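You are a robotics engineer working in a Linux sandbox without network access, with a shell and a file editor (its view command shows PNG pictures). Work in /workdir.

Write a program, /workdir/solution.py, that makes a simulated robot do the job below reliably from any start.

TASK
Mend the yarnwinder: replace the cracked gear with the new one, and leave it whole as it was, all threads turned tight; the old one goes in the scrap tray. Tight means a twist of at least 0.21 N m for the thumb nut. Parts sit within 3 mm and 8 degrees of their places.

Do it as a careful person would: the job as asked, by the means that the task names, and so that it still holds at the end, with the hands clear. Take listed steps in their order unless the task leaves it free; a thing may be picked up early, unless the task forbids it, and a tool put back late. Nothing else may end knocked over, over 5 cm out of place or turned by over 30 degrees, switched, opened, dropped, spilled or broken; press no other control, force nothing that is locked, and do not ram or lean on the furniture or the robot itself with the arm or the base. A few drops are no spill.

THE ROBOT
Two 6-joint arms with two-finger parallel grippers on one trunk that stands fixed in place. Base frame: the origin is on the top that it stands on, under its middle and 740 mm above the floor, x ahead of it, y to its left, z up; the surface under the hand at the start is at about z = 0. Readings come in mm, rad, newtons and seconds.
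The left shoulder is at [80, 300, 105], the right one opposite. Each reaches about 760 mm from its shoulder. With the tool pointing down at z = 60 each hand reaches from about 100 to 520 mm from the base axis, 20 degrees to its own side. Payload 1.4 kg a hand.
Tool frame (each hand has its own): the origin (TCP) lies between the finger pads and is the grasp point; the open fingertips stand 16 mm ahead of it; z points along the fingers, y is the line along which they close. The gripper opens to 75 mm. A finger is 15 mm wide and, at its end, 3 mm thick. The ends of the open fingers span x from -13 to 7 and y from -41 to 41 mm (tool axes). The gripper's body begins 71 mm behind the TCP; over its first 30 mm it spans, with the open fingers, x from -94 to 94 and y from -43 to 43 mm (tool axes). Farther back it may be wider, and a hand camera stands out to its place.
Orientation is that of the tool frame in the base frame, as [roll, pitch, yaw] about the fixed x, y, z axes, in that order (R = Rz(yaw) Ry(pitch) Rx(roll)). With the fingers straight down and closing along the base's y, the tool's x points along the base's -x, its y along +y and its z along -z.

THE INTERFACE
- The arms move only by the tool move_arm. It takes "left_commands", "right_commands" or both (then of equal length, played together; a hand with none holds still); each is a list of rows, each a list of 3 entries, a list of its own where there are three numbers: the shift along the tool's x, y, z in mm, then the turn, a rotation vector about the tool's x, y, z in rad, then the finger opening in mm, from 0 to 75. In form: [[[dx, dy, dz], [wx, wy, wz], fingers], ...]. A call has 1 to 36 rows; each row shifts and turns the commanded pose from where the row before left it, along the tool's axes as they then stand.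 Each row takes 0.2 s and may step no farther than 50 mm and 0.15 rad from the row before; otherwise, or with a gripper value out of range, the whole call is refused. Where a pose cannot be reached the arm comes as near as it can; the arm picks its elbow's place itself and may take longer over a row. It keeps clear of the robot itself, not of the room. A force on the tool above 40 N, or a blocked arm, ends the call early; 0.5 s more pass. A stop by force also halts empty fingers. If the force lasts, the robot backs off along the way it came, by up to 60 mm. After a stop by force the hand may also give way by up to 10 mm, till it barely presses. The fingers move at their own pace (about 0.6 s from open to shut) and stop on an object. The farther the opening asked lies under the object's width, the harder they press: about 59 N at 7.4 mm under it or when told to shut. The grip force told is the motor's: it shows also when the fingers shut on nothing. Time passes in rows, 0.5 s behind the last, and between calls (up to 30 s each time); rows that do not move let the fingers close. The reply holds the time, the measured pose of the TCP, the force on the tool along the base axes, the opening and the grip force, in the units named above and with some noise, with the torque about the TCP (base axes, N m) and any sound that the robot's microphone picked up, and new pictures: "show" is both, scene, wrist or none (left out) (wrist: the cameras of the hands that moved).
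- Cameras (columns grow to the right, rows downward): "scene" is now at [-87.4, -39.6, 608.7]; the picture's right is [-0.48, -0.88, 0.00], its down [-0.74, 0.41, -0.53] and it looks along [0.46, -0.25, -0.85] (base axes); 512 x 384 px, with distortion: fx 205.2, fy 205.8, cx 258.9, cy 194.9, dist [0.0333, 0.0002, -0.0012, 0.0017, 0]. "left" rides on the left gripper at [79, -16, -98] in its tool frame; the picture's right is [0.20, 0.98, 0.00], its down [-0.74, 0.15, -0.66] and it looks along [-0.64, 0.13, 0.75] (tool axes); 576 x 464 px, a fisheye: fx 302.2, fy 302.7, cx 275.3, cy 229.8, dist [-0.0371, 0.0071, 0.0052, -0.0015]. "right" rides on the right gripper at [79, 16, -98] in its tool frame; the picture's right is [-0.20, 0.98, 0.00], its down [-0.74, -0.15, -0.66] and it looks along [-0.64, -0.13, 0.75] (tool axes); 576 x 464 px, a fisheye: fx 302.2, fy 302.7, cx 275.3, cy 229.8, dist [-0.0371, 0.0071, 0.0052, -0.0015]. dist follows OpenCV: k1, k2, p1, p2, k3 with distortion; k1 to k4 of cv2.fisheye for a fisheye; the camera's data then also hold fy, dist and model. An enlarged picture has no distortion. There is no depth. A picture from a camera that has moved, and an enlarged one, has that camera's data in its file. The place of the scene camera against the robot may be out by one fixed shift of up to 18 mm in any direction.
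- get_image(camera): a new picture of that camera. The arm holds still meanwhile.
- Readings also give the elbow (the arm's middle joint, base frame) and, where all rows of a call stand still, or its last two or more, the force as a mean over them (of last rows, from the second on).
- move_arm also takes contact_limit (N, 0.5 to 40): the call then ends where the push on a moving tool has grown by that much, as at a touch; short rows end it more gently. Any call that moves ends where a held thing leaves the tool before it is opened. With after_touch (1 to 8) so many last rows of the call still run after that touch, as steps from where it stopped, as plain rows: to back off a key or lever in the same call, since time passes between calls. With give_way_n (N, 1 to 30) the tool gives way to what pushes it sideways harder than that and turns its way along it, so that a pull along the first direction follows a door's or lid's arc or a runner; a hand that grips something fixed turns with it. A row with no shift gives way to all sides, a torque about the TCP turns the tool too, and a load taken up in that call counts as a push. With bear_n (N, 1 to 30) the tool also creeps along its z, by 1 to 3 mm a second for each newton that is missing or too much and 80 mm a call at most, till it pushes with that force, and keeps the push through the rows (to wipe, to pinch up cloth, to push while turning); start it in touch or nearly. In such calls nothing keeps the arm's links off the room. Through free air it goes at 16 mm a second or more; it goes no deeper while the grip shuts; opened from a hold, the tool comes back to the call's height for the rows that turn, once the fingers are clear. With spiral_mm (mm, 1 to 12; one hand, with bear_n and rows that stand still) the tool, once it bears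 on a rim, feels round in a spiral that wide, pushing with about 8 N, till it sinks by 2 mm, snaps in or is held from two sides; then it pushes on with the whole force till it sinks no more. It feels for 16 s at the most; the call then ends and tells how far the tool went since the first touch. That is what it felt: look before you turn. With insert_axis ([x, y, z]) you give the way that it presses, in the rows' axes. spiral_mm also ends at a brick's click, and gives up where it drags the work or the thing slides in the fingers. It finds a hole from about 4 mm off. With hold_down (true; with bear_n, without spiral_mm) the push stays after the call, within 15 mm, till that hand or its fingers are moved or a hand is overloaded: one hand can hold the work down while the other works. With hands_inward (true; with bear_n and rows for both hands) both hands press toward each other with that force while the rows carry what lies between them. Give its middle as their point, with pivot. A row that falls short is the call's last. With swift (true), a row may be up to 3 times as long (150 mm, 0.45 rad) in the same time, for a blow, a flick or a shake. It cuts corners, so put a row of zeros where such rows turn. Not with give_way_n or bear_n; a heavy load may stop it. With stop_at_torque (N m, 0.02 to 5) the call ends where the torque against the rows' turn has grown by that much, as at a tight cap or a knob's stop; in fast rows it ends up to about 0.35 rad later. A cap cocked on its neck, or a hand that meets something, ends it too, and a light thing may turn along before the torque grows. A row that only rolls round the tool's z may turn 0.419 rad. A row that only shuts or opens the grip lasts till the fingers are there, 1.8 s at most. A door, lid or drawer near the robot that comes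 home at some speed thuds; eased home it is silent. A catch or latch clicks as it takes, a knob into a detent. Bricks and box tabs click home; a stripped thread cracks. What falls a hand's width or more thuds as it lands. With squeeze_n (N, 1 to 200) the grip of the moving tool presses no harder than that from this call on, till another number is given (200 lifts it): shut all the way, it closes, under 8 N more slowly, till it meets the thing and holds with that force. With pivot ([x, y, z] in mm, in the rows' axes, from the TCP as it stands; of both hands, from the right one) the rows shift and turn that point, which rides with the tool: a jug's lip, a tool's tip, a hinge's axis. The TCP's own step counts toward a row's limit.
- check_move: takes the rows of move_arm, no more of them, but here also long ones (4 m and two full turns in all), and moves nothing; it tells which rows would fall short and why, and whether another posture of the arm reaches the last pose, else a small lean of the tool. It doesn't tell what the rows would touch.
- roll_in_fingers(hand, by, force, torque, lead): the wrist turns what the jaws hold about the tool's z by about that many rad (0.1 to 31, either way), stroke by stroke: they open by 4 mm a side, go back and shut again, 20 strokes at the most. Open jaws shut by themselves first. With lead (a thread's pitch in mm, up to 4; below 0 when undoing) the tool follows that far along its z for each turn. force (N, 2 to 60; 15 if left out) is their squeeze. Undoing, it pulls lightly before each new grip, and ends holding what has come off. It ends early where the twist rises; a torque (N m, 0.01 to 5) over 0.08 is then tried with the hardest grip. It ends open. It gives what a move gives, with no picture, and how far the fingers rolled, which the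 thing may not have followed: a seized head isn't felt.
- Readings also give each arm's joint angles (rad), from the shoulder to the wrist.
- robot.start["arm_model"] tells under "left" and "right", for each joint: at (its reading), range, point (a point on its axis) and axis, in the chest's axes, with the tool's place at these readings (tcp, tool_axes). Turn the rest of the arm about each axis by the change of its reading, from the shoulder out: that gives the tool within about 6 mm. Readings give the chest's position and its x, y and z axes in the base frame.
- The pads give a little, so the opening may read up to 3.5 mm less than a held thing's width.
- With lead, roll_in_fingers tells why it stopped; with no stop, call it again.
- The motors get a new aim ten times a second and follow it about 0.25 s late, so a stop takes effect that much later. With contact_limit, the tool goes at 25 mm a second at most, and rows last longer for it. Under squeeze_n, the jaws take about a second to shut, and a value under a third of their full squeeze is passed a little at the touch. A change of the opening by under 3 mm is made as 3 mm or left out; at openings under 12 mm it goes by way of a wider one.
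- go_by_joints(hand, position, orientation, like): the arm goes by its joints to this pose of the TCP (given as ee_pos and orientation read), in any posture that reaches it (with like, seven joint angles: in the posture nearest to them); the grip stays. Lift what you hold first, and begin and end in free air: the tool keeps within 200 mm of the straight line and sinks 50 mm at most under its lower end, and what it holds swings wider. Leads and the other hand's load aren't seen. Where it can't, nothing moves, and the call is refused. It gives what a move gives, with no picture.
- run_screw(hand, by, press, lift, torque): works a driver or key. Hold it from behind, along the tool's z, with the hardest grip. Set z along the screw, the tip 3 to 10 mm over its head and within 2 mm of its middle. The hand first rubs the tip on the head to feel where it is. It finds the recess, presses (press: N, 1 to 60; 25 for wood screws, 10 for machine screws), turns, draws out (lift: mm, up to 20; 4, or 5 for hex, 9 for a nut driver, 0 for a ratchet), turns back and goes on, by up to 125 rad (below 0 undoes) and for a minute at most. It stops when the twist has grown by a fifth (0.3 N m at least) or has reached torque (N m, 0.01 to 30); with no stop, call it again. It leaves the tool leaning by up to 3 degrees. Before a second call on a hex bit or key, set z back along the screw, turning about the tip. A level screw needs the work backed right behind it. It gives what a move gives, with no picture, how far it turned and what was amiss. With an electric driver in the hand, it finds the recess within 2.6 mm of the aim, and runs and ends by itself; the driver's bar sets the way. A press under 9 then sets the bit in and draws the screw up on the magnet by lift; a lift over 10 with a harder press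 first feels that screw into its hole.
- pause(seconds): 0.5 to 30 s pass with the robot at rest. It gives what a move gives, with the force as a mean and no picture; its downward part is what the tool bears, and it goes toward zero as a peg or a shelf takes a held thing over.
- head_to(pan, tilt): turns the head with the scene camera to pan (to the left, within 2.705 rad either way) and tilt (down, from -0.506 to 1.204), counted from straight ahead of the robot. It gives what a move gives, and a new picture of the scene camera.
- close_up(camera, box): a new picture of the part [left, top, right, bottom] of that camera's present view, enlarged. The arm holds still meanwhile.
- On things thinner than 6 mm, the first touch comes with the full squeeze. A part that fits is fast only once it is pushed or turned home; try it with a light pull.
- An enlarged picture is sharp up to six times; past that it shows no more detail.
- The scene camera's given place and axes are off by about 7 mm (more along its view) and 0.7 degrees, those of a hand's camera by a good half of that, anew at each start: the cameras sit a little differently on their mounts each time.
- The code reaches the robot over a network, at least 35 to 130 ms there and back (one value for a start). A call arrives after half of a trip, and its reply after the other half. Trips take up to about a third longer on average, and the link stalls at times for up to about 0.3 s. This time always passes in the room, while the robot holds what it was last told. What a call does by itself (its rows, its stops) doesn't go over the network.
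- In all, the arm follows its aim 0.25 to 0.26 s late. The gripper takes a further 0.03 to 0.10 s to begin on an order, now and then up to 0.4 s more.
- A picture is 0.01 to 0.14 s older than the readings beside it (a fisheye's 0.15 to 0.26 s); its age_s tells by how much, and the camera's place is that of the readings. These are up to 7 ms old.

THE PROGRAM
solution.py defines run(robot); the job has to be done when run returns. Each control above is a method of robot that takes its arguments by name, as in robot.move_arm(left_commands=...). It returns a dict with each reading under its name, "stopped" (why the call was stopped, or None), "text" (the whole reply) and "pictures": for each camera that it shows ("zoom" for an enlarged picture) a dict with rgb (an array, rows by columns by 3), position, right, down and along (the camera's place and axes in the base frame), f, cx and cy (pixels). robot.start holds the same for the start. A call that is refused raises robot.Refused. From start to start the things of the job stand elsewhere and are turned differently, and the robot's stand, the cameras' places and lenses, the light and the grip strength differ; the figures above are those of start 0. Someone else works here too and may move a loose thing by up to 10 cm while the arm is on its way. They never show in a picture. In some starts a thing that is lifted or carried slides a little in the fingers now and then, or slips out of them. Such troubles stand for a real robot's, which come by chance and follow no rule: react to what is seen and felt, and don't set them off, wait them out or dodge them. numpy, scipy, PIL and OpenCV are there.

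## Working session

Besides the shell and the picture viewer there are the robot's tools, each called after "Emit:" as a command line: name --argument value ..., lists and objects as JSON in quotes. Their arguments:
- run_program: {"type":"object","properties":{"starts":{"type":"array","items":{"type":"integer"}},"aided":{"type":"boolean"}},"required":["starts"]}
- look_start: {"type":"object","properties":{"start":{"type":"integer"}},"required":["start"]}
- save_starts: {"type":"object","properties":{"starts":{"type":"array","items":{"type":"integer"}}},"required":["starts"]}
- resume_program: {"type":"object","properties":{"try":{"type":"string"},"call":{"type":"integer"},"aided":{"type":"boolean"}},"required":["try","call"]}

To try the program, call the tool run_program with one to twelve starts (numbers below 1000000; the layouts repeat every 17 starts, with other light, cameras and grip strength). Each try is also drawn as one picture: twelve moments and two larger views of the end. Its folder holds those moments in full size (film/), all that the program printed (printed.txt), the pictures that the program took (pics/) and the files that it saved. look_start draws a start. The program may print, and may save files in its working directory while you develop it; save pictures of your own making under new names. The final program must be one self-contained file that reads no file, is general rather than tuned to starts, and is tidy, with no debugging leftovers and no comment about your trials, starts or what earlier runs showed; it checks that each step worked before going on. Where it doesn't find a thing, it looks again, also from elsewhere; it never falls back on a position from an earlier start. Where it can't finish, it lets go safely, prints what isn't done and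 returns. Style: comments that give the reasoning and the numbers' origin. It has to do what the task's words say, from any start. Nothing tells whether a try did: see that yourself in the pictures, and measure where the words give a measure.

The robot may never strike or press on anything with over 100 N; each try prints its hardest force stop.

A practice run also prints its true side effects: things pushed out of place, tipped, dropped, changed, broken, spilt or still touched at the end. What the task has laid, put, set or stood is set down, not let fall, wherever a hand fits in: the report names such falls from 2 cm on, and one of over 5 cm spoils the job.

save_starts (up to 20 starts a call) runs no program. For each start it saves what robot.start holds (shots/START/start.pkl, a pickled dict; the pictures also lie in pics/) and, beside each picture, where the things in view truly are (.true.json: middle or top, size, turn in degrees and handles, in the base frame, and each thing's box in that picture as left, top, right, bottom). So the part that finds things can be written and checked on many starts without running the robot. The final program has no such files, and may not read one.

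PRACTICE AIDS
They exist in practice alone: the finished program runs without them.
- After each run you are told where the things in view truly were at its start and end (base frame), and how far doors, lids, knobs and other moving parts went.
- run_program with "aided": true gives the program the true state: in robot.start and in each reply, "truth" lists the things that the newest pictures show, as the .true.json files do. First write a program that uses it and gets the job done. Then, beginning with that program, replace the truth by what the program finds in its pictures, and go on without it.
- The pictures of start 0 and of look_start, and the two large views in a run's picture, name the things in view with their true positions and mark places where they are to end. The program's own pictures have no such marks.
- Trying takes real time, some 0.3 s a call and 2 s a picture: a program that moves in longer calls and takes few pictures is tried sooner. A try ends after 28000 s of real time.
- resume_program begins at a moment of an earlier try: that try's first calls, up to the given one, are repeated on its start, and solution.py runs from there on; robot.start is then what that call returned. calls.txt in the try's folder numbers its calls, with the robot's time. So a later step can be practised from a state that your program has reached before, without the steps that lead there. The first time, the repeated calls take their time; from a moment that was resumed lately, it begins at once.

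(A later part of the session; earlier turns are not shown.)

```bash
cd /workdir; ls; wc -l src/*; cat work/build.sh; cat work/ex7.py; cat work/ex8.py; cat work/droplib.py
```

```text
pics
runs
shots
solution.py
src
start0
work
   162 src/a_geom.py
   236 src/b_shape.py
   101 src/c_fit.py
    82 src/d_parts.py
   270 src/e_arm.py
   198 src/f_find.py
    99 src/f_plan.py
   295 src/g_bench.py
   341 src/h_move.py
   405 src/i_mend.py
  2189 total
#!/bin/bash
cd /workdir; cat src/*.py "$@" > solution.py; python3 -c "compile(open('solution.py').read(),'solution.py','exec')"
_persist=Mender.persist;NSTEP=[0]
def persist(s,step,*parts):
    log('=====',NSTEP[0],step.__name__,*[p.name for p in parts]);_persist(s,step,*parts);save(s,'%02d'%NSTEP[0]);NSTEP[0]+=1
Mender.persist=persist
_run=run
@guarded
def run(robot):
    global ROBOT,JOB
    ROBOT=Logged(robot);init=Mender.__init__
    def remember(s,r):
        global JOB
        JOB=s;init(s,r)
    Mender.__init__=remember
    _run(ROBOT);save(JOB,'end')
KEEP=2
@guarded
def run(robot):
    job=load(robot,'/workdir/runs/019_start15/ck_07.pkl');P=job.parts;W=job.base.pose
    at=lambda x,y:carry(W,(x,y,0))[:2]
    drop(job,'left nut',P['left nut'].pose[:2,3],tilt=58,height=10)
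    drop(job,'bridge bar',at(-150,-10),yaw=0,height=20)
    drop(job,'yarn cone',at(-75,-130),height=20)
    drop(job,'axle cap',P['axle cap'].pose[:2,3],tilt=62,height=5)
    drop(job,'crank',P['crank'].pose[:2,3],tilt=55,height=10)

def drop(job,name,where,yaw=None,tilt=0,height=25):
    """dev only: let a part fall at a place"""
    part=job.parts[name];log('===== DROP',name,where,tilt);t0=ROBOT.t
    best=(0,);things=job.things(part)
    grasps=part.grasps(np.array([30 if tilt>45 else 10])*DEG)
    for arm in job.arms:
        r=job.rate(arm,part.wide,part.pose@grasps,40,things)
        for k in np.argsort(-r)[:4]:
            if r[k]<=0: break
            g=grasps[k];rest=pose(turn=tilt*DEG*g[:3,1])
            places=standing(np.array([[*where,0.]]),np.arange(0,360,20)*DEG if yaw is None else [yaw*DEG])
            places=raised(lowered(places,carry(rest,part.shape.skin),[(t.shape,t.pose) for t in things if t.shape not in(STAND,LEAFLET)])@rest,height)
            v=job.rate(arm,part.wide,places@g,5,things)
            if min(v.max(),r[k])>best[0]: best=min(v.max(),r[k]),arm,g,places[v.argmax()]
    if len(best)==1: print('cannot stage',name);return
    _,arm,g,place=best
    job.pick(arm,part,g);job.travel(arm,place@inv(arm.hold));arm.grip(part.wide+10);arm.grip(0)
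    try: job.check_hold(arm)
    except Lost: pass
    arm.picture();log('   TRUTH',[(t['centre'],t['tilt']) for t in LASTTRUTH if t['name']==('thumb nut' if 'nut' in name else name)])
    for k in range(4):
        try: job.recover();print(name,'recovered in %.0f s'%(ROBOT.t-t0),*tru(part));return
        except Trouble as e: print('  setback',e)
    print(name,'NOT RECOVERED');raise Trouble('drop test')
```

```bash
cd /workdir; cat src/h_move.py
```

```text
# ---------------------------------------------------------------- carrying parts

class Mover(Bench):
    """Plans grasps and places, and carries parts from one place to another."""

    def rate(self, arm, opening, tools, rise, things):
        """How good each tool pose is for taking or leaving a part and rising from there; below 0 is no use."""
        rating = np.full(len(tools), -1.0)
        swing = np.abs(wrap(hand_yaw(tools) - arm.bearing(tools[0, :3, 3])))
        i = np.flatnonzero(swing < 115 * DEG)
        if len(i):
            error = arm.drift.error(arm.chain.solve(tools[swing.argmin()])[0][0], np.inf)
            joints = arm.chain.solve(nudged_all(np.r_[tools[i], raised(tools[i], rise)], -error))[1].reshape(2, -1).min(0)
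            i, joints = i[joints > 0.04], joints[joints > 0.04]
        if len(i):
            points = hand_skin(opening)
            # The fingertips are placed more exactly than the rest of the hand, and may come nearer.
            room = np.minimum.reduce([clearance(tools[i], points[points[:, 2] < 0], things) - 2,
                                      clearance(tools[i], points[points[:, 2] >= 0], things) + 5, lowest(tools[i], BODY) - 5])
            lean = np.arccos(np.clip(-tools[i, 2, 2], -1, 1))
            value = 15 + np.minimum(room, 16) + 60 * np.minimum(joints, 0.2) - 3 * swing[i] - 8 * np.abs(lean - 10 * DEG)
            # Where a grasp has failed, another one is preferred.
            for T in arm.misses:
                value *= [0.4 if Arm.length(tool, T) < 25 else 1 for tool in tools[i]]
            rating[i] = np.where((room > 3) & (lowest(tools[i], points) > -2), value, -1)
        return rating

    def best_place(self, arm, part, grasp, places, things):
        """The rating of the best of some poses to leave the part in, and that pose."""
        rating = self.rate(arm, part.wide, places @ grasp, part.rise(places[0]), things)
        return rating.max(), places[rating.argmax()]

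    def best_grasp(self, arm, part, start, places, things):
        """The rating of the best grasp for bringing the part from start into one of some poses, and that grasp."""
        grasps = part.grasps()
        first = self.rate(arm, part.wide, start @ grasps, part.rise(start), things)
        best, tried = (-1.0, None), []
        for k in np.argsort(-first):
            if first[k] <= max(0, best[0] + 0.5):
                break
            # Where the part may end turned any way, only the lean tells the grasps apart.
            if len(places) == 1 or round(grasps[k][2, 2], 3) not in tried:
                value = min(first[k], self.best_place(arm, part, grasps[k], places, things)[0])
                tried.append(round(grasps[k][2, 2], 3))
                best = max(best, (value, grasps[k]), key=lambda pair: pair[0])
        return best

    def best_arm(self, part, start, places):
        """The arm and the grasp for such a move, or None; the arm that is at work already is preferred."""
        plans = [(*self.best_grasp(arm, part, start, places, self.things(part)), arm) for arm in self.arms]
        plans = [(value - 2 * arm.parked, arm, grasp) for value, grasp, arm in plans if value > 0]
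        return max(plans, key=lambda plan: plan[0])[1:] if plans else None

    def spots(self, arm, part, things):
        """Free places on the table that the arm may reach, the handiest first, with their cost."""
        grid = np.array([(x, y, 0) for x in range(80, 440, 12) for y in range(-600, 601, 12)], float)
        reach = np.linalg.norm((grid - arm.chain.point[0])[:, :2], axis=1)
        turns = np.zeros(1) if part.round else np.arange(-90, 91, 22.5) * DEG
        places = standing(grid[(reach > 160) & (reach < 480)], turns + yaw_of(part.seat))
        room = clearance(places, part.shape.footprint, things, 40.0)
        # Behind the winder, things are hard to see and to reach.
        behind = np.maximum(0, carry(inv(self.base.pose), places[:, :3, 3])[:, 0])
        cost = (np.linalg.norm((places - part.seat)[:, :2, 3], axis=1) + 2 * behind - 4 * room
                + 40 * np.repeat(np.abs(turns), len(places) // len(turns))) / 40
        chosen = []
        for k in np.argsort(cost):
            if room[k] > 18 and all(Arm.length(places[k], T) > 28 for T in chosen):
                chosen.append(places[k])
                yield cost[k], part.alike(places[k])

    def taken(self, part, *but):
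        """All that stands about, and the parts that have a place kept for them as if they stood there."""
        return self.things(part, *but) + [Thing(p.name, p.shape, p.spot) for p in self.parts.values()
                                          if p is not part and p.spot is not None and p.seated]

    def plan_aside(self, part, onward=None, gone=()):
        """The arm, the grasp and the place on the table for a part; from there a hand can take it onward."""
        best, things = (-np.inf,), self.taken(part, *gone)
        for arm in self.arms:
            most = self.best_grasp(arm, part, part.pose, part.pose[None], things)[0]
            for count, (cost, places) in enumerate(self.spots(arm, part, things) if most > 0 else ()):
                cost += 2 * arm.parked
                if most - cost < best[0] + 4 or count > 60:
                    break
                value, grasp = self.best_grasp(arm, part, part.pose, places, things)
                if value > 0 and value - cost > best[0] and (onward is None or self.best_arm(part, places[0], onward)):
                    best = value - cost, arm, grasp, places
        if len(best) == 1:
            raise Trouble("no hand can take the %s to a free place" % part.name)
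        return best[1:]

    # ------------------------------------------------------------ moving through the air

    def travel(self, arm, goal, parking=False):
        """The arms only keep clear of each other by stopping, so the other one is parked first."""
        if not self.other(arm).parked and not parking:
            self.park(self.other(arm))
        points = hand_skin(arm.held.width if arm.held else arm.opening)
        if arm.held:
            points = np.vstack([points, carry(arm.hold, arm.held.shape.skin)])
        for count in (90, 400, 900):
            if way := route(arm, goal, self.things(), points, count):
                arm.parked = parking
                if arm.held:
                    arm.held.trail += [T @ arm.hold for T in way[:-1]]
                return self.steer(arm, way)
        raise Blocked("there is no clear way for the %s hand" % arm.side)

    def steer(self, arm, poses, pace=30.0, **options):
        arrived = arm.go(poses, pace, **options)
        self.check_hold(arm)
        if not arrived:
            arm.parked = False
            raise Trouble("the %s arm did not get there: %s" % (arm.side, arm.reply["stopped"] or "out of reach"))

    def park(self, arm):
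        out = 50 * DEG * np.sign(arm.chain.point[0][1])
        point = arm.chain.point[0] * (1, 1, 0) + (220 * np.cos(out), 220 * np.sin(out), 140)
        self.travel(arm, hand_pose(point, out, 10 * DEG), parking=True)

    def watch(self, arm, point, side=0.0):
        """Brings the hand's camera where it sees a point clear of the fingers, from so far round to one side."""
        choices = [(d, turn, lean) for d in (230, 280, 340, 420) for turn in np.arange(-60, 61, 20) * DEG for lean in LEANS]
        # The fingers fill the picture from its middle down; the point is put 14 degrees above that.
        tools = np.array([hand_pose((0, 0, 0), arm.bearing(point) + side + turn, lean) for _, turn, lean in choices])
        for T, (distance, _, _) in zip(tools, choices):
            T[:3, 3] += point - carry(T @ arm.mount, distance * unit(np.array([0, -0.25, 1])))
        points = hand_skin(75)
        good = ((arm.chain.solve([arm.reading_for(T) for T in tools])[1] > 0.1) & (lowest(tools, points) > 105)
                & (clearance(tools, points, self.things()) >= AMPLE))
        if good.any():
            cost = [abs(distance - 280) / 60 + abs(turn) + lean for distance, turn, lean in choices]
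            arm.opening = arm.opening if arm.held else 75
            self.travel(arm, tools[np.where(good, cost, np.inf).argmin()])
        return good.any()

    def watcher(self, point, side=0.0):
        """Has the nearer hand watch the point, else the other; gives that arm, or None."""
        arms = sorted(self.arms, key=lambda arm: np.linalg.norm(point - arm.chain.point[0]) + 60 * arm.parked)
        return next((arm for arm in arms if self.watch(arm, point, side)), None)

    def inspect(self, thing, doubt, side=0.0):
        """Whether a hand's camera, brought there for the purpose, shows the thing."""
        arm = self.watcher(carry(thing.pose, thing.shape.corners).mean(0), side)
        return bool(arm) and self.look(arm, thing, doubt, close=True)

    def eyes(self, near):
        """Ever more laborious looks over the table, beginning near a point."""
        yield self.head_eye()
        for arm in sorted(self.arms, key=lambda arm: np.linalg.norm(near - arm.tool[:3, 3])):
            yield self.hand_eye(arm)
        for arm in self.arms:
            if not arm.parked and not arm.held:
                self.park(arm)
                yield self.head_eye()
                yield self.hand_eye(arm)
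        for pan, tilt in HEAD_TURNS + HEAD_TURNS[:1]:
            self.robot.head_to(pan=pan, tilt=tilt)
            yield self.head_eye()
        points = [np.array([x, y, 0.0]) for x in (180, 420) for y in range(-550, 551, 220)]
        for point in sorted(points, key=lambda point: np.linalg.norm(point - near)):
            if arm := self.watcher(point):
                yield self.hand_eye(arm)

    def hunt(self, thing):
        if not any(self.spot_thing(eye, thing) for eye in self.eyes(thing.pose[:3, 3])):
            raise Trouble("the %s is nowhere to be seen" % thing.name)
        thing.lost = False

    def check_table(self, arm):
        """Before the hand goes down to the table: someone may have moved a thing while it was on its way."""
        if self.review(self.head_eye()) or self.review(self.hand_eye(arm)):
            raise Trouble("something has been moved")

    # ------------------------------------------------------------ taking and leaving

    def reach_for(self, arm, part, grasp):
        """Brings the open fingers round the part, going by what the hand's camera shows."""
        arm.opening = 75
        before = part.pose
        self.travel(arm, raised(before @ grasp, max(part.rise(before), part.shape.height - part.low + 8)))
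        turn = 0 if part.round else 3
        doubt = (spread(0.5, (0.3, 0.3, turn)) if part.seated else
                 spread((5, 5, 2), (0.7, 0.7, turn)) if part in self.loose() else spread(3, (3, 3, turn)))

        def goal(doubt, close):
            # A part on its seat is where the winder is, even if it does not show well.
            if not any(self.look(arm, part, doubt, close) or part.seated for _ in range(2)):
                raise Lost(part, "is not where it was")
            # Finding a gear's teeth elsewhere is no reason to turn the hand.
            return part.pose @ upright(yaw=part.round * yaw_of(inv(part.pose) @ before)) @ grasp

        tool = goal(doubt, False)
        arm.opening = part.wide
        self.steer(arm, [raised(tool, 14)], 15)
        tool = goal(doubt / 4, True)
        self.steer(arm, [tool], 8)
        arm.settle(tool, 1.0, 3)

    def close_on(self, arm, part):
        arm.grip(0, squeeze_n=part.squeeze)
        arm.held, arm.hold = part, inv(arm.tool) @ part.pose
        # The fingers centre it.
        arm.hold[1, 3] -= carry(arm.hold, (0, 0, part.low))[1]
        if not part.fills(arm.width):
            arm.held = None
            arm.misses.append(arm.tool)
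            raise Lost(part, "is not between the fingers")

    def lift(self, arm):
        part = arm.held
        part.seated = False
        arm.shift([0, 0, part.rise(arm.tool @ arm.hold) + 2], 6)
        self.look_at_held(arm)

    def pick(self, arm, part, grasp):
        self.reach_for(arm, part, grasp)
        self.close_on(arm, part)
        self.lift(arm)

    def fetch(self, part, places):
        """Gives the arm that then holds the part and can bring it into one of these poses. Where no arm reaches
        both ends, the part changes hands by way of the table."""
        plan = self.best_arm(part, part.pose, places)
        if not plan:
            arm, grasp, halfway = self.plan_aside(part, onward=places)
            self.pick(arm, part, grasp)
            self.set_down(arm, halfway)
            plan = self.best_arm(part, part.pose, places)
        if not plan:
            raise Trouble("no hand can bring the %s to its place" % part.name)
        self.pick(plan[0], part, plan[1])
        return plan[0]

    def bring(self, arm, places, height):
        """Carries the held part to a height over the best of some poses, and gives that pose."""
        value, place = self.best_place(arm, arm.held, inv(arm.hold), places, self.things())
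        if value < 0:
            raise Trouble("the %s cannot be brought to its place as it is held" % arm.held.name)
        self.travel(arm, raised(place @ inv(arm.hold), height))
        return place

    def put_down(self, arm, place, floor=0.0):
        """Lowers the held part till it touches, and sees that it stands."""
        part = arm.held
        height = 7 if self.look_at_held(arm, close=False) else 35
        self.steer(arm, [raised(place @ inv(arm.hold), height)], 10)
        arm.shift([0, 0, -height - 11], 2, rest=0, contact_limit=5)
        self.check_hold(arm)
        self.let_go(arm)
        part.pose = level(part.pose, floor)
        if not self.look(arm, part, spread((2, 2, 1.5), (0.5, 0.5, 0 if part.round else 3))):
            raise Lost(part, "did not stay where it was set")
        part.pose = level(part.pose, floor)

    def set_down(self, arm, places):
        place = self.bring(arm, places, 40)
        self.check_table(arm)
        self.put_down(arm, place)

    def free_places(self, arm):
        """Sets of poses to leave the held part in, the best first. If it lies so askew in the fingers that the hand
        cannot stand it up, it is left as nearly upright as may be, to tip onto its foot."""
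        part, grasp = arm.held, inv(arm.hold)
        spots = [spot for _, spot in zip(range(40), self.spots(arm, part, self.taken(part)))]
        # The turn that would bring the fingers to point straight down.
        upending = np.cross(grasp[:3, 2], -UP)
        for tilt in np.arange(0, np.arccos(-grasp[2, 2]) + 1e-6, 12 * DEG):
            rest = pose(turn=tilt * unit(upending))
            rest = raised(rest, -carry(rest, part.shape.corners)[:, 2].min())
            rated = [(self.best_place(arm, part, grasp, places @ rest, self.taken(part))[0], cost, places @ rest)
                     for cost, places in spots]
            yield from (places for value, cost, places in sorted(rated, key=lambda r: r[1] - r[0]) if value > 0)

    def set_aside(self, arm):
        """Sets the held part on the best free place that there is a way to."""
        part = arm.held
        for _, places in zip(range(4), self.free_places(arm)):
            try:
                return self.set_down(arm, places)
            except Blocked:
                pass
        raise Trouble("there is no place to set the %s down" % part.name)

    def pick_up_fallen(self, part):
        """Takes a part that lies askew as nearly from its top as a hand can, and stands it on the table."""
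        grasps, plans = part.grasps(np.arange(-180, 180, 10) * DEG), []
        grasps = grasps[(part.pose @ grasps)[:, 2, 2] < -np.cos(42 * DEG)]
        for arm in self.arms if len(grasps) else ():
            rating = self.rate(arm, part.wide, part.pose @ grasps, part.rise(part.pose), self.things(part))
            value = np.minimum(rating, 25) + rating / 100 - 25 * np.maximum(np.arccos(-grasps[:, 2, 2]), 20 * DEG)
            plans += [(value[k], arm, grasps[k]) for k in np.flatnonzero(rating > 0)]
        if not plans:
            return self.drag(part)
        _, arm, grasp = max(plans, key=lambda plan: plan[0])
        self.pick(arm, part, grasp)
        self.set_aside(arm)

    def drag(self, part):
        """Presses the shut fingertips on a part that no hand can take, and draws it toward the open table."""
        things = self.things(part)
        steps = np.array([carry(upright(yaw=yaw), (40, 0, 0)) for yaw in YAWS])
        room = sum(clearance(standing(share * steps) @ part.pose, part.shape.skin, things) for share in (0.3, 1))
        step = steps[room.argmax()]
        tops = top_view([(part.shape, part.pose)])[0]
        top = tops[np.linalg.norm(tops - tops.mean(0), axis=1).argmin()]
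        tools, plans = np.array([hand_pose(top, yaw, lean) for yaw in YAWS for lean in LEANS[:3]]), []
        for arm in self.arms:
            rating = np.minimum(*(self.rate(arm, 0, T @ tools, 35, things) for T in (np.eye(4), pose(step))))
            plans.append((rating.max(), arm, tools[rating.argmax()]))
        value, arm, tool = max(plans, key=lambda plan: plan[0])
        if value < 0:
            raise Trouble("no hand can reach the %s where it lies" % part.name)
        self.travel(arm, raised(tool, 35))
        before = part.pose
        self.look(arm, part, spread(3, 2))
        arm.grip(0, squeeze_n=10)
        self.steer(arm, [raised(part.pose @ inv(before) @ tool, 6)], 10)
        arm.shift([0, 0, -18], 2, rest=0, contact_limit=5)
        arm.bear(8, [arm.offset(share * step) for share in eased(10)])
        self.rise(arm, 40)
        part.pose = pose(step) @ part.pose
        raise Lost(part, "had to be drawn into the open")

    def let_go(self, arm):
        part, arm.held = arm.held, None
        part.pose = arm.tool @ arm.hold
        arm.grip(part.wide)
        self.rise(arm, min(40, part.shape.height - part.low + 15))
        arm.opening = 75

    @staticmethod
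    def rise(arm, height):
        """Raises the hand by a height, or as far as its wrist lets it."""
        steps = np.arange(5, height + 5, 5)
        joints = arm.chain.solve([raised(arm.read, step) for step in np.r_[0, steps]])[1]
        steps = steps[joints[1:] > min(0.01, joints[0])]
        if len(steps):
            arm.go([raised(arm.tool, steps[-1])], 10)
```

```bash
cd /workdir; cat src/i_mend.py; cat work/dev.py
```

```text
# ---------------------------------------------------------------- the repair

PITCH = 1.25  # of the studs' thread
THREAD = 7.5  # how far a nut rises before it is free
# With this lean the wrist is right over the fingertips, so turning about them leaves the big joints still.
NUT_LEAN = 12 * DEG
# The wrist's friction adds about 0.1 N m to the reading, so the first of these is twice the 0.21 N m that counts as
# tight. Where the fingers slip on the nut before that, one and a half times will do.
TIGHT = (0.53, 0.47, 0.42)
# Steps in degrees that try a hexagon's 60 degrees every 15 and then in between, and end where they began.
HEXAGON_TWISTS = [15, -30, 45, -8, -15, -15, -15, 23]


class Mender(Mover):
    """Takes the winder apart and puts it together again."""

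    def survey(self):
        """Finds all things, and sets the hands' cameras right. What an earlier go has found is kept."""
        if not self.parts:
            self.find_winder()
        self.find_leaflet()
        for arm in self.arms[::-1]:
            self.park(arm)
        for pan, tilt in HEAD_TURNS:
            if not self.find_leaflet():
                self.robot.head_to(pan=pan, tilt=tilt)
        middle = carry(self.base.pose, 40 * UP)
        for arm in self.arms[::-1]:
            self.calibrate(arm)
            if not any(self.watch(arm, middle, side) and self.calibrate(arm) and self.look(arm) for side in (0, 0.4, -0.4)):
                raise Trouble("the %s camera does not show the winder" % arm.side)
        old = self.parts["cracked gear"]
        new, tray = Part("new gear", NEW_GEAR, old.seat, old.width, old.low, old.entry), Thing("scrap tray", TRAY, self.base.pose)
        new.seated = False
        if new.name not in self.parts:
            self.hunt(new)
            self.parts[new.name] = new
        self.hunt(tray)
        self.tray = tray
        # The bar needs the largest place, so that is kept free from the start.
        bar = self.parts["bridge bar"]
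        bar.spot = self.plan_aside(bar, gone=self.seated(CONE, CAP, CRANK, NUT))[2][0]

    def take_off(self, part):
        if part in self.loose():
            return
        if part.shape is NUT and part.over_seat(part.pose):
            arm = self.unscrew(part)
            self.lift(arm)
            return self.set_aside(arm)
        arm, grasp, places = self.plan_aside(part)
        self.pick(arm, part, grasp)
        self.set_down(arm, places)

    def scrap(self, part):
        places = part.alike(raised(self.tray.pose, TRAY_FLOOR))
        arm = self.fetch(part, places)
        place = self.bring(arm, places, 40)
        if not self.look(arm, self.tray, spread((8, 8, 3), (1, 1, 4))):
            raise Lost(self.tray, "is not where it was")
        self.tray.pose = level(self.tray.pose)
        self.put_down(arm, upright(*self.tray.pose[:2, 3], TRAY_FLOOR, yaw_of(place)), TRAY_FLOOR)
        part.scrapped = True

    def put_on(self, part):
        if part.shape is not NUT:
            self.fit_on(part, 0.0)
        else:
            if not part.over_seat(part.pose) or (part.pose - part.seat)[2, 3] > THREAD + 2:
                self.fit_on(part, THREAD)
            self.screw_on(part)
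        part.seated = True

    def fit_on(self, part, rests):
        """Brings a part from wherever it is onto its axle or studs, down to `rests` above its seat."""
        arm = self.fetch(part, part.alike(part.seat))
        for _ in range(3):
            self.aim(arm, part)
            if self.lower(arm, part, rests):
                break
            self.lift(arm)
        else:
            raise Trouble("the %s does not go down to its seat" % part.name)
        if part.shape is CRANK:
            self.turn_home(arm, part)
        self.let_go(arm)
        part.pose = upright(*part.seat[:2, 3], part.seat[2, 3] + rests, yaw_of(part.pose))
        if not self.look(arm, part, spread((0.6, 0.6, 3), (1, 1, 0 if part.round else 2)), close=True) or not self.sits(part, rests):
            raise Lost(part, "does not sit on its seat")
        part.pose = level(part.pose, part.seat[2, 3] + rests)

    @staticmethod
    def sits(part, rests=0.0):
        """The task allows 3 mm and 8 degrees; the cameras are good to about 1 mm and 1 degree."""
        off = inv(raised(part.seat, rests)) @ part.pose
        return np.hypot(*off[:2, 3]) < 2.5 and abs(off[2, 3]) < 2.2 and tilt_of(off) < 5 * DEG

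    # ------------------------------------------------------------ fitting parts

    def aim(self, arm, part):
        """Brings the held part right over its axle or studs."""
        height = part.entry - part.seat[2, 3]
        over = raised(self.bring(arm, part.alike(part.seat), height + 10), height)
        if part.shape is BAR:
            self.look_past(arm, raised(over, 12))
        for height in (6, 3):
            planned = arm.tool @ arm.hold
            self.need_held(arm)
            over = over @ upright(yaw=part.round * yaw_of(inv(planned) @ part.pose))
            if Arm.length(over, part.pose) > 25:
                self.travel(arm, raised(over, 10) @ inv(arm.hold))
            arm.settle(raised(over, height) @ inv(arm.hold))

    def look_past(self, arm, over):
        """The bar hides the winder from the hand's camera, so it is held to one side for a look."""
        for x, y in ((-60, 0), (-45, 0), (-60, 40), (60, 80)):
            tool = over @ pose((x, y, 0)) @ inv(arm.hold)
            if self.rate(arm, arm.held.wide, tool[None], 0, self.things())[0] > 0 and clearance(
                    (tool @ arm.hold)[None], BAR.skin, self.things())[0] > 10:
                self.travel(arm, tool)
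                self.look(arm)
                return self.travel(arm, over @ inv(arm.hold))

    @staticmethod
    def about_axis(arm, shift, twist):
        """The command that shifts the held part and turns it about its own upright axis."""
        axis = (arm.read @ arm.hold)[:3, 3]
        return upright(*(axis + shift), twist) @ pose(-axis) @ arm.command

    def wiggle(self, arm, radius, twist):
        """Commands that circle twice round the present one and twist the held part to and fro."""
        angles = np.arange(1, 17) * FULL_TURN / 8
        sizes = np.minimum(1, np.minimum(angles, angles[-1] - angles) / 2)
        return [self.about_axis(arm, size * radius * np.array([np.cos(a), np.sin(a), 0]), size * twist * np.sin(a / 2))
                for a, size in zip(angles, sizes)]

    def lower(self, arm, part, rests):
        """Lowers the held part, and tells whether it is down to `rests` above its seat. Where it stands on a rim, on
        teeth or on a hexagon, it is wiggled, and if that does not help, eased off and turned on a little."""

        def left():
            self.check_hold(arm)
            return (arm.tool @ arm.hold - part.seat)[2, 3] - rests

        # No rim is less than 8 mm above a seat. The cap's press fit takes its last 5 mm.
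        near = 6 if part.shape is CAP else 3
        twists = {BAR: [0, 0, 0], CRANK: HEXAGON_TWISTS, CONE: HEXAGON_TWISTS}.get(part.shape, [9, -18, 9])
        for attempt, twist in enumerate(twists):
            before = np.inf
            while near < left() < before - 2:
                before = left()
                arm.shift([0, 0, -before - 3], 4, rest=0, contact_limit=5)
                if left() > near:
                    radius, angle = (2.5 + 1.5 * attempt, 1) if part.shape is BAR else (2 + attempt / 4, 12)
                    arm.bear(4, self.wiggle(arm, radius, angle * DEG))
            if left() <= near:
                # A push fit goes home under 25 N at the most.
                arm.bear(27 if part.shape is CAP else 5, rest=12 if part.shape is CAP else 4)
                # The arm gives by 1 mm for 3 N, and would spring forward on letting go.
                arm.shift([0, 0, max(0, arm.force[2] - 3) / 3], 4, rest=1)
                return True
            arm.shift([0, 0, 4], rest=0)
            arm.glide([self.about_axis(arm, 0, twist * DEG)], rest=0)
        return False

    def turn_home(self, arm, crank):
        """Turns the held crank, and the gears with it, till it points as it did."""
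        for _ in range(3):
            self.need_held(arm)
            off = yaw_of(inv(crank.pose) @ crank.seat)
            if abs(off) < 2 * DEG:
                return
            arm.glide([self.about_axis(arm, 0, off * share) for share in (0.5, 1)], rest=1)

    # ------------------------------------------------------------ the nuts

    def plan_strokes(self, nut):
        """The arm that can swing its hand farthest round the nut, and the ends of that swing."""
        best = (0,)
        for arm in self.arms:
            yaws = arm.bearing(nut.seat[:3, 3]) + np.arange(-105, 106, 5) * DEG
            tools = np.array([self.at_nut(nut, yaw, 0) for yaw in yaws])
            rating = self.rate(arm, nut.wide, tools, nut.rise(nut.seat), self.things(nut))
            for run in np.split(np.arange(len(yaws)), np.flatnonzero(rating < 22)):
                run = run[rating[run] >= 22]
                if len(run) > 8 and rating[run].sum() * (1 - 0.1 * arm.parked) > best[0]:
                    best = rating[run].sum() * (1 - 0.1 * arm.parked), arm, yaws[run[0]], yaws[run[-1]]
        if len(best) == 1:
            raise Trouble("no hand can turn the %s" % nut.name)
        return best[1:]

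    @staticmethod
    def at_nut(nut, yaw, height):
        return upright(*nut.seat[:2, 3], nut.seat[2, 3] + height) @ nut.grasp(yaw, NUT_LEAN)

    def swing(self, arm, nut, start, end, height, lead=0.0, pace=0.3):
        """Commands that turn the hand round the stud from one yaw to another, following the thread."""
        return [arm.reading_for(self.at_nut(nut, yaw, np.clip(height + lead * (yaw - start) / FULL_TURN, 0, THREAD)))
                for yaw in start + (end - start) * eased(abs(end - start) / pace)]

    def straddle(self, arm, nut, first, last, height):
        """Learns the hand's true place over the whole swing, then lowers the open fingers round the nut."""
        arm.opening = nut.wide
        self.travel(arm, self.at_nut(nut, last, 26))
        self.look(arm)
        for a, b in ((last, (first + last) / 2), ((first + last) / 2, first)):
            self.steer(arm, [self.at_nut(nut, yaw, 26) for yaw in np.linspace(a, b, 3)[1:]])
            self.look(arm)
        self.steer(arm, [self.at_nut(nut, first, height + 12)], 8)
        self.look(arm)
        self.steer(arm, [self.at_nut(nut, first, height)], 6)

    @staticmethod
    def stroke(arm, commands, **options):
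        if not arm.send(commands, rest=1, swift=True, **options):
            raise Trouble("the %s arm was stopped at a nut: %s" % (arm.side, arm.reply["stopped"]))

    def nut_height(self, arm, nut, height):
        """Measures how far the nut stands over its seat, where that is thought to be `height`."""
        nut.pose = raised(nut.seat, height)
        if not self.look(arm, nut, spread((0.5, 0.5, 2), (0.5, 0.5, 0)), close=True):
            raise Lost(nut, "is not on its stud")
        return (nut.pose - nut.seat)[2, 3]

    def unscrew(self, nut):
        """Undoes a nut, and ends holding it on top of its thread."""
        arm, first, last = self.plan_strokes(nut)
        risen = np.clip((nut.pose - nut.seat)[2, 3], 0, THREAD)
        self.straddle(arm, nut, first, last, risen)
        nut.seated = False
        while risen < 2 * THREAD:
            # 7 mm under its width, the fingers squeeze their hardest.
            self.stroke(arm, [nut.width - 7] + self.swing(arm, nut, first, last, risen, PITCH), squeeze_n=200)
            risen += PITCH * (last - first) / FULL_TURN
            nut.pose = raised(nut.seat, min(risen, THREAD))
            if risen > THREAD:
                # A nut that is still on its thread holds the soft arm back.
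                hold, before = inv(arm.tool) @ nut.pose, arm.tool[2, 3]
                arm.shift([0, 0, 7], 4)
                if arm.tool[2, 3] - before > 4:
                    arm.held, arm.hold = nut, hold
                    return arm
                arm.shift([0, 0, -7], 4, rest=0)
            self.stroke(arm, [nut.wide] + self.swing(arm, nut, last, first, risen))
        raise Trouble("the %s does not come off" % nut.name)

    def screw_on(self, nut):
        """Runs a nut down that stands on its stud, and tightens it."""
        arm, last, first = self.plan_strokes(nut)
        height, step = (nut.pose - nut.seat)[2, 3], PITCH * (first - last) / FULL_TURN
        self.straddle(arm, nut, first, last, height)
        torques = list(TIGHT)
        for count in range(int(3 * THREAD / step)):
            if height - step > 1.2:
                # The hand leads the nut by 1.5 mm, which presses it into the thread with about 4 N.
                self.stroke(arm, [nut.width - 7] + self.swing(arm, nut, first, last, height - 1.5, PITCH), squeeze_n=200)
            else:
                arm.grip(nut.width - 7, squeeze_n=200)
                if not arm.send(self.swing(arm, nut, first, last, height - 1, PITCH, 0.11), stop_at_torque=0.22):
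                    if self.tighten(arm, torques[0]):
                        break
                    torques = torques[1:] or torques
            height = max(0, height - step)
            self.stroke(arm, [nut.wide] + self.swing(arm, nut, hand_yaw(arm.tool), first, height))
            if count % 4 == 3:
                height = np.clip(self.nut_height(arm, nut, height), 0, THREAD)
        else:
            raise Trouble("the %s does not get tight" % nut.name)
        arm.grip(nut.wide)
        self.steer(arm, [self.at_nut(nut, hand_yaw(arm.tool), 26)], 10)
        if self.nut_height(arm, nut, 0) > 1.5:
            raise Trouble("the %s has jammed on its thread" % nut.name)
        nut.pose = nut.seat

    @staticmethod
    def tighten(arm, torque):
        """Twists on in small steps till the torque shows at rest; the wrist gives 1 degree for 0.12 N m."""
        for twist in [5] + [2] * 12:
            arm.shift([0, 0, 0, 0, 0, -twist * DEG], rest=3)
            if arm.moment[2] > torque:
                return True
        return False

    # ------------------------------------------------------------ the whole job

    def free_hands(self):
        """Sets down what is held, and raises the open hands."""
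        for arm in self.arms:
            if arm.held:
                self.lift(arm)
                self.set_aside(arm)
            if not arm.parked:
                arm.grip(min(75, max(arm.opening, arm.width + 12)))
                self.rise(arm, min(60, 135 - arm.tool[2, 3]))

    def recover(self):
        """Gets back to empty hands, with each part standing on the table or on its axle, in a known place."""
        self.free_hands()
        if self.tray and self.tray.lost:
            self.hunt(self.tray)
        for part in self.parts.values():
            if part.lost:
                self.find_again(part)
        for part in self.parts.values():
            if part in self.loose():
                if not self.best_arm(part, part.pose, part.pose[None]):
                    self.drag(part)
            elif not (part.seated or part.scrapped or part.over_seat(part.pose)):
                self.pick_up_fallen(part)

    def find_again(self, part):
        """Looks for a lost part on its axle, then lying anyhow near where it was, then all over the table."""
        part.seated, was = False, part.pose
        if np.linalg.norm((was - part.seat)[:2, 3]) < 25 and (arm := self.watcher(part.seat[:3, 3])):
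            for height in np.arange(part.seat[2, 3], part.entry + 6, 8):
                part.pose = upright(*part.seat[:2, 3], height, yaw_of(was))
                if self.look(arm, part, spread((1, 1, 3), (2, 2, 0 if part.round else 10)), close=True):
                    part.lost = False
                    return
        for side in (0, 0.8, -0.8):
            part.pose = level(was)
            if arm := self.watcher(carry(part.pose, 20 * UP), side):
                if self.spot_thing(self.hand_eye(arm), part, 70 + 60 * abs(side), flat=False) and self.confirm(part, side):
                    return
        part.pose = level(was)
        self.hunt(part)

    def confirm(self, part, side):
        """One view leaves a part's distance open, so it is checked from two more sides."""
        doubt = spread(6, 5)
        for turn in (0.6, -0.6):
            if self.inspect(part, doubt, side + turn):
                part.lost, doubt = False, part.doubt + spread(1.5, 1)
        if abs(part.pose[2, 3]) < 3 and tilt_of(part.pose) < (2 if part.shape is BAR else 7) * DEG:
            part.pose = level(part.pose)
        return not part.lost

    def persist(self, step, *parts):
        """Does a step, and if that goes wrong, tidies up and tries again."""
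        for attempt in range(7):
            try:
                if attempt and self.parts:
                    self.recover()
                if self.tray:
                    self.review(self.head_eye())
                return step(*parts)
            except (Trouble, self.robot.Refused) as trouble:
                print("Setback: %s." % trouble)
        raise Trouble("a step has failed seven times")

    def point_crank(self, crank):
        """Fitting the cone may have turned the gears on."""
        if not crank.seated:
            self.put_on(crank)
        if not self.inspect(crank, spread(0.5, (0.5, 0.5, 10))):
            raise Trouble("the crank does not show on its seat")
        if abs(yaw_of(inv(crank.seat) @ crank.pose)) > 3 * DEG:
            plan = self.best_arm(crank, crank.pose, crank.seat[None])
            if not plan:
                raise Trouble("no hand can turn the crank")
            self.reach_for(plan[0], crank, plan[1])
            self.close_on(plan[0], crank)
            self.turn_home(plan[0], crank)
            self.let_go(plan[0])

    def steps(self):
        """The leaflet's steps backward as far as the big gear, then forward again."""
        *others, old, new = self.parts.values()
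        return ([("take off the " + p.name, self.take_off, p) for p in others] + [("scrap the cracked gear", self.scrap, old)]
                + [("put on the " + p.name, self.put_on, p) for p in [new] + others[::-1]]
                + [("turn the crank to where it pointed", self.point_crank, self.parts["crank"])])

    def leave(self):
        """Ends with both hands empty and out of the way, as far as that can be done."""
        for arm in self.arms:
            with suppress(Trouble, self.robot.Refused):
                if arm.held:
                    self.set_aside(arm)
            with suppress(Trouble, self.robot.Refused):
                if arm.held:
                    # Wherever it is, the part is lowered till it touches before it is let go.
                    arm.shift([0, 0, -(arm.tool @ arm.hold)[2, 3] - 10], 4, contact_limit=5)
                    self.let_go(arm)
        with suppress(Trouble, self.robot.Refused):
            self.free_hands()
            for arm in self.arms:
                if not arm.parked:
                    self.park(arm)


def run(robot):
    job, to_do = Mender(robot), []
    try:
        job.persist(job.survey)
        to_do = job.steps()
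        while to_do:
            job.persist(*to_do[0][1:])
            del to_do[0]
        print("The yarnwinder is mended.")
    except Trouble as trouble:
        print("Giving up, as %s. Not done: %s." % (trouble, "; ".join(step[0] for step in to_do) or "everything"))
    finally:
        job.leave()

# ================= development harness
import pickle,sys,time,os,json,traceback
np.set_printoptions(precision=2,suppress=True,linewidth=200)
import builtins
_LOG=open('log.txt','w') if os.getcwd()!='/workdir' else open('/tmp/log.txt','w')
def log(*a,**k): builtins.print(*a,**k,file=_LOG,flush=True)
def print(*a): builtins.print('#%d'%ROBOT.calls,*a);log('PRINT',*a)
U6=np.array([1,1,1,57.3,57.3,57.3]);LASTTRUTH=[];ROBOT=None;JOB=None;KEEP=True
class Logged:
    def __init__(s,robot,calls=0):
        s.r=robot;s.start=robot.start;s.Refused=robot.Refused;s.calls=calls;s.t=0
    def __getattr__(s,n):
        if n.startswith('__'): raise AttributeError(n)
        def f(**k):
            global LASTTRUTH
            s.calls+=1;r=getattr(s.r,n)(**k);s.t=r.get('t',s.t)
            if r.get('truth'): LASTTRUTH=r['truth']
            extra=[l for l in r['text'].split('\n') if l and 'changed by as much' not in l and not l.startswith(('left_','right_','chest','head','t:','left joints','right joints','truth','stops so far'))] if n not in('get_image','close_up') else []
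            if extra: log('      [%d %s] %s'%(s.calls,n,' | '.join(extra)[:300]))
            return r
        return f
def report(arm,tag):
    log('   %-10s #%d t%.0f %s'%(tag,ROBOT.calls,ROBOT.t,arm.side[0]),arm.tool[:3,3].round(1),'yaw %.0f lean %.0f'%(hand_yaw(arm.tool)/DEG,np.arccos(-arm.tool[2,2])/DEG),'r-c',(gap(arm.read,arm.command)*U6).round(1),'F',arm.force.round(0),'Mz',arm.moment[2],'w',arm.width)
SHAPES={k:v for k,v in list(globals().items()) if isinstance(v,Shape)}
def sname(sh): return ([k for k,v in SHAPES.items() if v is sh] or ['finger'])[0]
class Saver(pickle.Pickler):
    def persistent_id(s,o):
        if isinstance(o,Logged): return 'ROBOT'
        if isinstance(o,Shape): return sname(o)
        if isinstance(o,type) and globals().get(o.__name__) is o and o.__module__ in('<run_path>','__main__','builtins'): return o.__name__
class Loader(pickle.Unpickler):
    def persistent_load(s,n): return globals()[n]
def save(job,name):
    for a in job.arms: a.reply={k:v for k,v in a.reply.items() if k!='pictures'}
    Saver(open('ck_%s.pkl'%name,'wb')).dump((ROBOT.calls,job));log('== checkpoint',name,'call',ROBOT.calls,'t',ROBOT.t)
def load(robot,path):
    global ROBOT,JOB
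    ROBOT=Logged(robot);ROBOT.calls,JOB=Loader(open(path,'rb')).load()
    for t in JOB.fixed+[JOB.tray]+list(JOB.parts.values()):
        for k,v in dict(lost=False,doubt=None,trail=[],scrapped=t.shape is OLD_GEAR and 2<t.pose[2,3]<6).items(): t.__dict__.setdefault(k,v)
    for a in JOB.arms: a.__dict__.setdefault('misses',[])
    JOB.__dict__.setdefault('leaflet',JOB.fixed[-1])
    return JOB
def begin(robot):
    global ROBOT,JOB
    ROBOT=Logged(robot);JOB=Mender(ROBOT);return JOB
def packed(p): return dict(rgb=cv2.imencode('.jpg',p.rgb.astype(np.uint8),[1,97,cv2.IMWRITE_JPEG_SAMPLING_FACTOR,cv2.IMWRITE_JPEG_SAMPLING_FACTOR_444])[1],f=p.f[0],fy=p.f[1],cx=p.centre[0],cy=p.centre[1],model=p.model,dist=p.dist,position=p.read[:3,3],right=p.read[:3,0],down=p.read[:3,1],along=p.read[:3,2])
_refine=Fit.refine;NFIT=[0]
def refine(s,*a,**k):
    _refine(s,*a,**k);NFIT[0]+=1;log('      fit%d %s q%.2f len%d'%(NFIT[0],'+'.join(sname(g[0]) for g in s.group),s.quality,s.length),(s.step*U6).round(1))
    if KEEP and (s.quality<0.72 or KEEP==2): Saver(open('fit_%04d.pkl'%NFIT[0],'wb')).dump(dict(pics=[packed(p) for p in s.pictures],group=s.group if sname(s.group[0][0])!='finger' else [],others=[o for o in s.others if sname(o[0])!='finger'],fingers=[T for sh,T in s.group+s.others if sname(sh)=='finger'],about=s.about,doubt=s.doubt,step=s.step,call=ROBOT.calls))
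    return s
Fit.refine=refine
def trace(cls,name,after):
    f=getattr(cls,name);static=isinstance(cls.__dict__[name],staticmethod)
    def g(*a,**k):
        r=f(*a,**k);after(r,*a,**k);return r
    setattr(cls,name,staticmethod(g) if static else g)
OFFSET=np.zeros(3)
def tru(part,T=None):
    T=part.pose if T is None else T
    if hasattr(JOB,'truthW'): T=JOB.truthW@inv(JOB.base.pose)@T
    out=[(np.linalg.norm(np.array(t['centre'])-T[:3,3]),t) for t in LASTTRUTH if t['name']==('thumb nut' if 'nut' in part.name else part.name)]
    if not out: return ()
    t=min(out,key=lambda x:x[0])[1];c=carry(T,(part.shape.corners.max(0)+part.shape.corners.min(0))/2)
    return 'est-true',(c-t['centre']).round(1),'yaw %.1f/%.0f tilt %.1f/%d'%(yaw_of(T)/DEG,wrap((t['yaw']+90)*DEG)/DEG,tilt_of(T)/DEG,t['tilt'])
def _fw(r,s):
    t=[t for t in s.robot.start.get('truth',[]) if t['name']=='bridge bar']
    if t: s.truthW=upright(*t[0]['centre'][:2]);log('winder error',gap(s.base.pose,s.truthW)*U6)
trace(Bench,'find_winder',_fw)
trace(Bench,'locate',lambda r,s,arm,pics,part,*a,**k:log('      #%d %s %s'%(ROBOT.calls,part.name,'at' if r else 'NOT at'),part.pose[:3,3].round(1),*tru(part)))
trace(Bench,'spot_thing',lambda r,s,eye,part,*a,**k:(r or not a) and log('      #%d spot %s by %s: %s'%(ROBOT.calls,part.name,eye.name,r),part.pose[:3,3].round(1),*tru(part)))
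trace(Bench,'review',lambda r,*a:r and print('moved'))
def _held(arm,tag):
    report(arm,tag)
    if arm.held: log('         above seat %.1f'%(arm.tool@arm.hold-arm.held.seat)[2,3],*tru(arm.held,arm.tool@arm.hold))
trace(Arm,'bear',lambda r,s,*a,**k:_held(s,'bear'))
trace(Arm,'shift',lambda r,s,*a,**k:_held(s,'touch') if 'contact_limit' in k else report(s,'twist') if k.get('rest')==3 else None)
for _n in ('travel','reach_for','close_on','lift'): trace(Mover,_n,lambda r,s,arm,*a,_n=_n,**k:report(arm,_n))
for _n in ('straddle','aim','turn_home'): trace(Mender,_n,lambda r,s,arm,*a,_n=_n,**k:report(arm,_n))
trace(Mender,'plan_strokes',lambda r,*a:log('   strokes',r[0].side,round(r[1]/DEG),round(r[2]/DEG)))
trace(Mender,'stroke',lambda r,arm,*a,**k:report(arm,'stroke') if k else None)
_recover=Mender.recover
def recover(s):
    for a in s.arms:
        if not a.parked: report(a,'TROUBLE')
    for t in s.things():
        if t.lost: log('   LOST',t.name,'at',t.pose[:3,3].round())
    save(s,'t%d'%ROBOT.calls);return _recover(s)
Mender.recover=recover
trace(Mender,'find_again',lambda r,s,part:log('   FOUND',part.name,part.pose[:3,3].round(1),*tru(part)))
def guarded(f):
    def run(robot):
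        try: f(robot)
        except Exception as e: log(traceback.format_exc());print('FAILED',repr(e)[:300])
    return run
def do_steps(job,first=0,last=99):
    for k,(text,step,part) in list(enumerate(job.steps()))[first:last]:
        log('=====',k,text);job.persist(step,part);save(job,'%02d'%(k+1))
```

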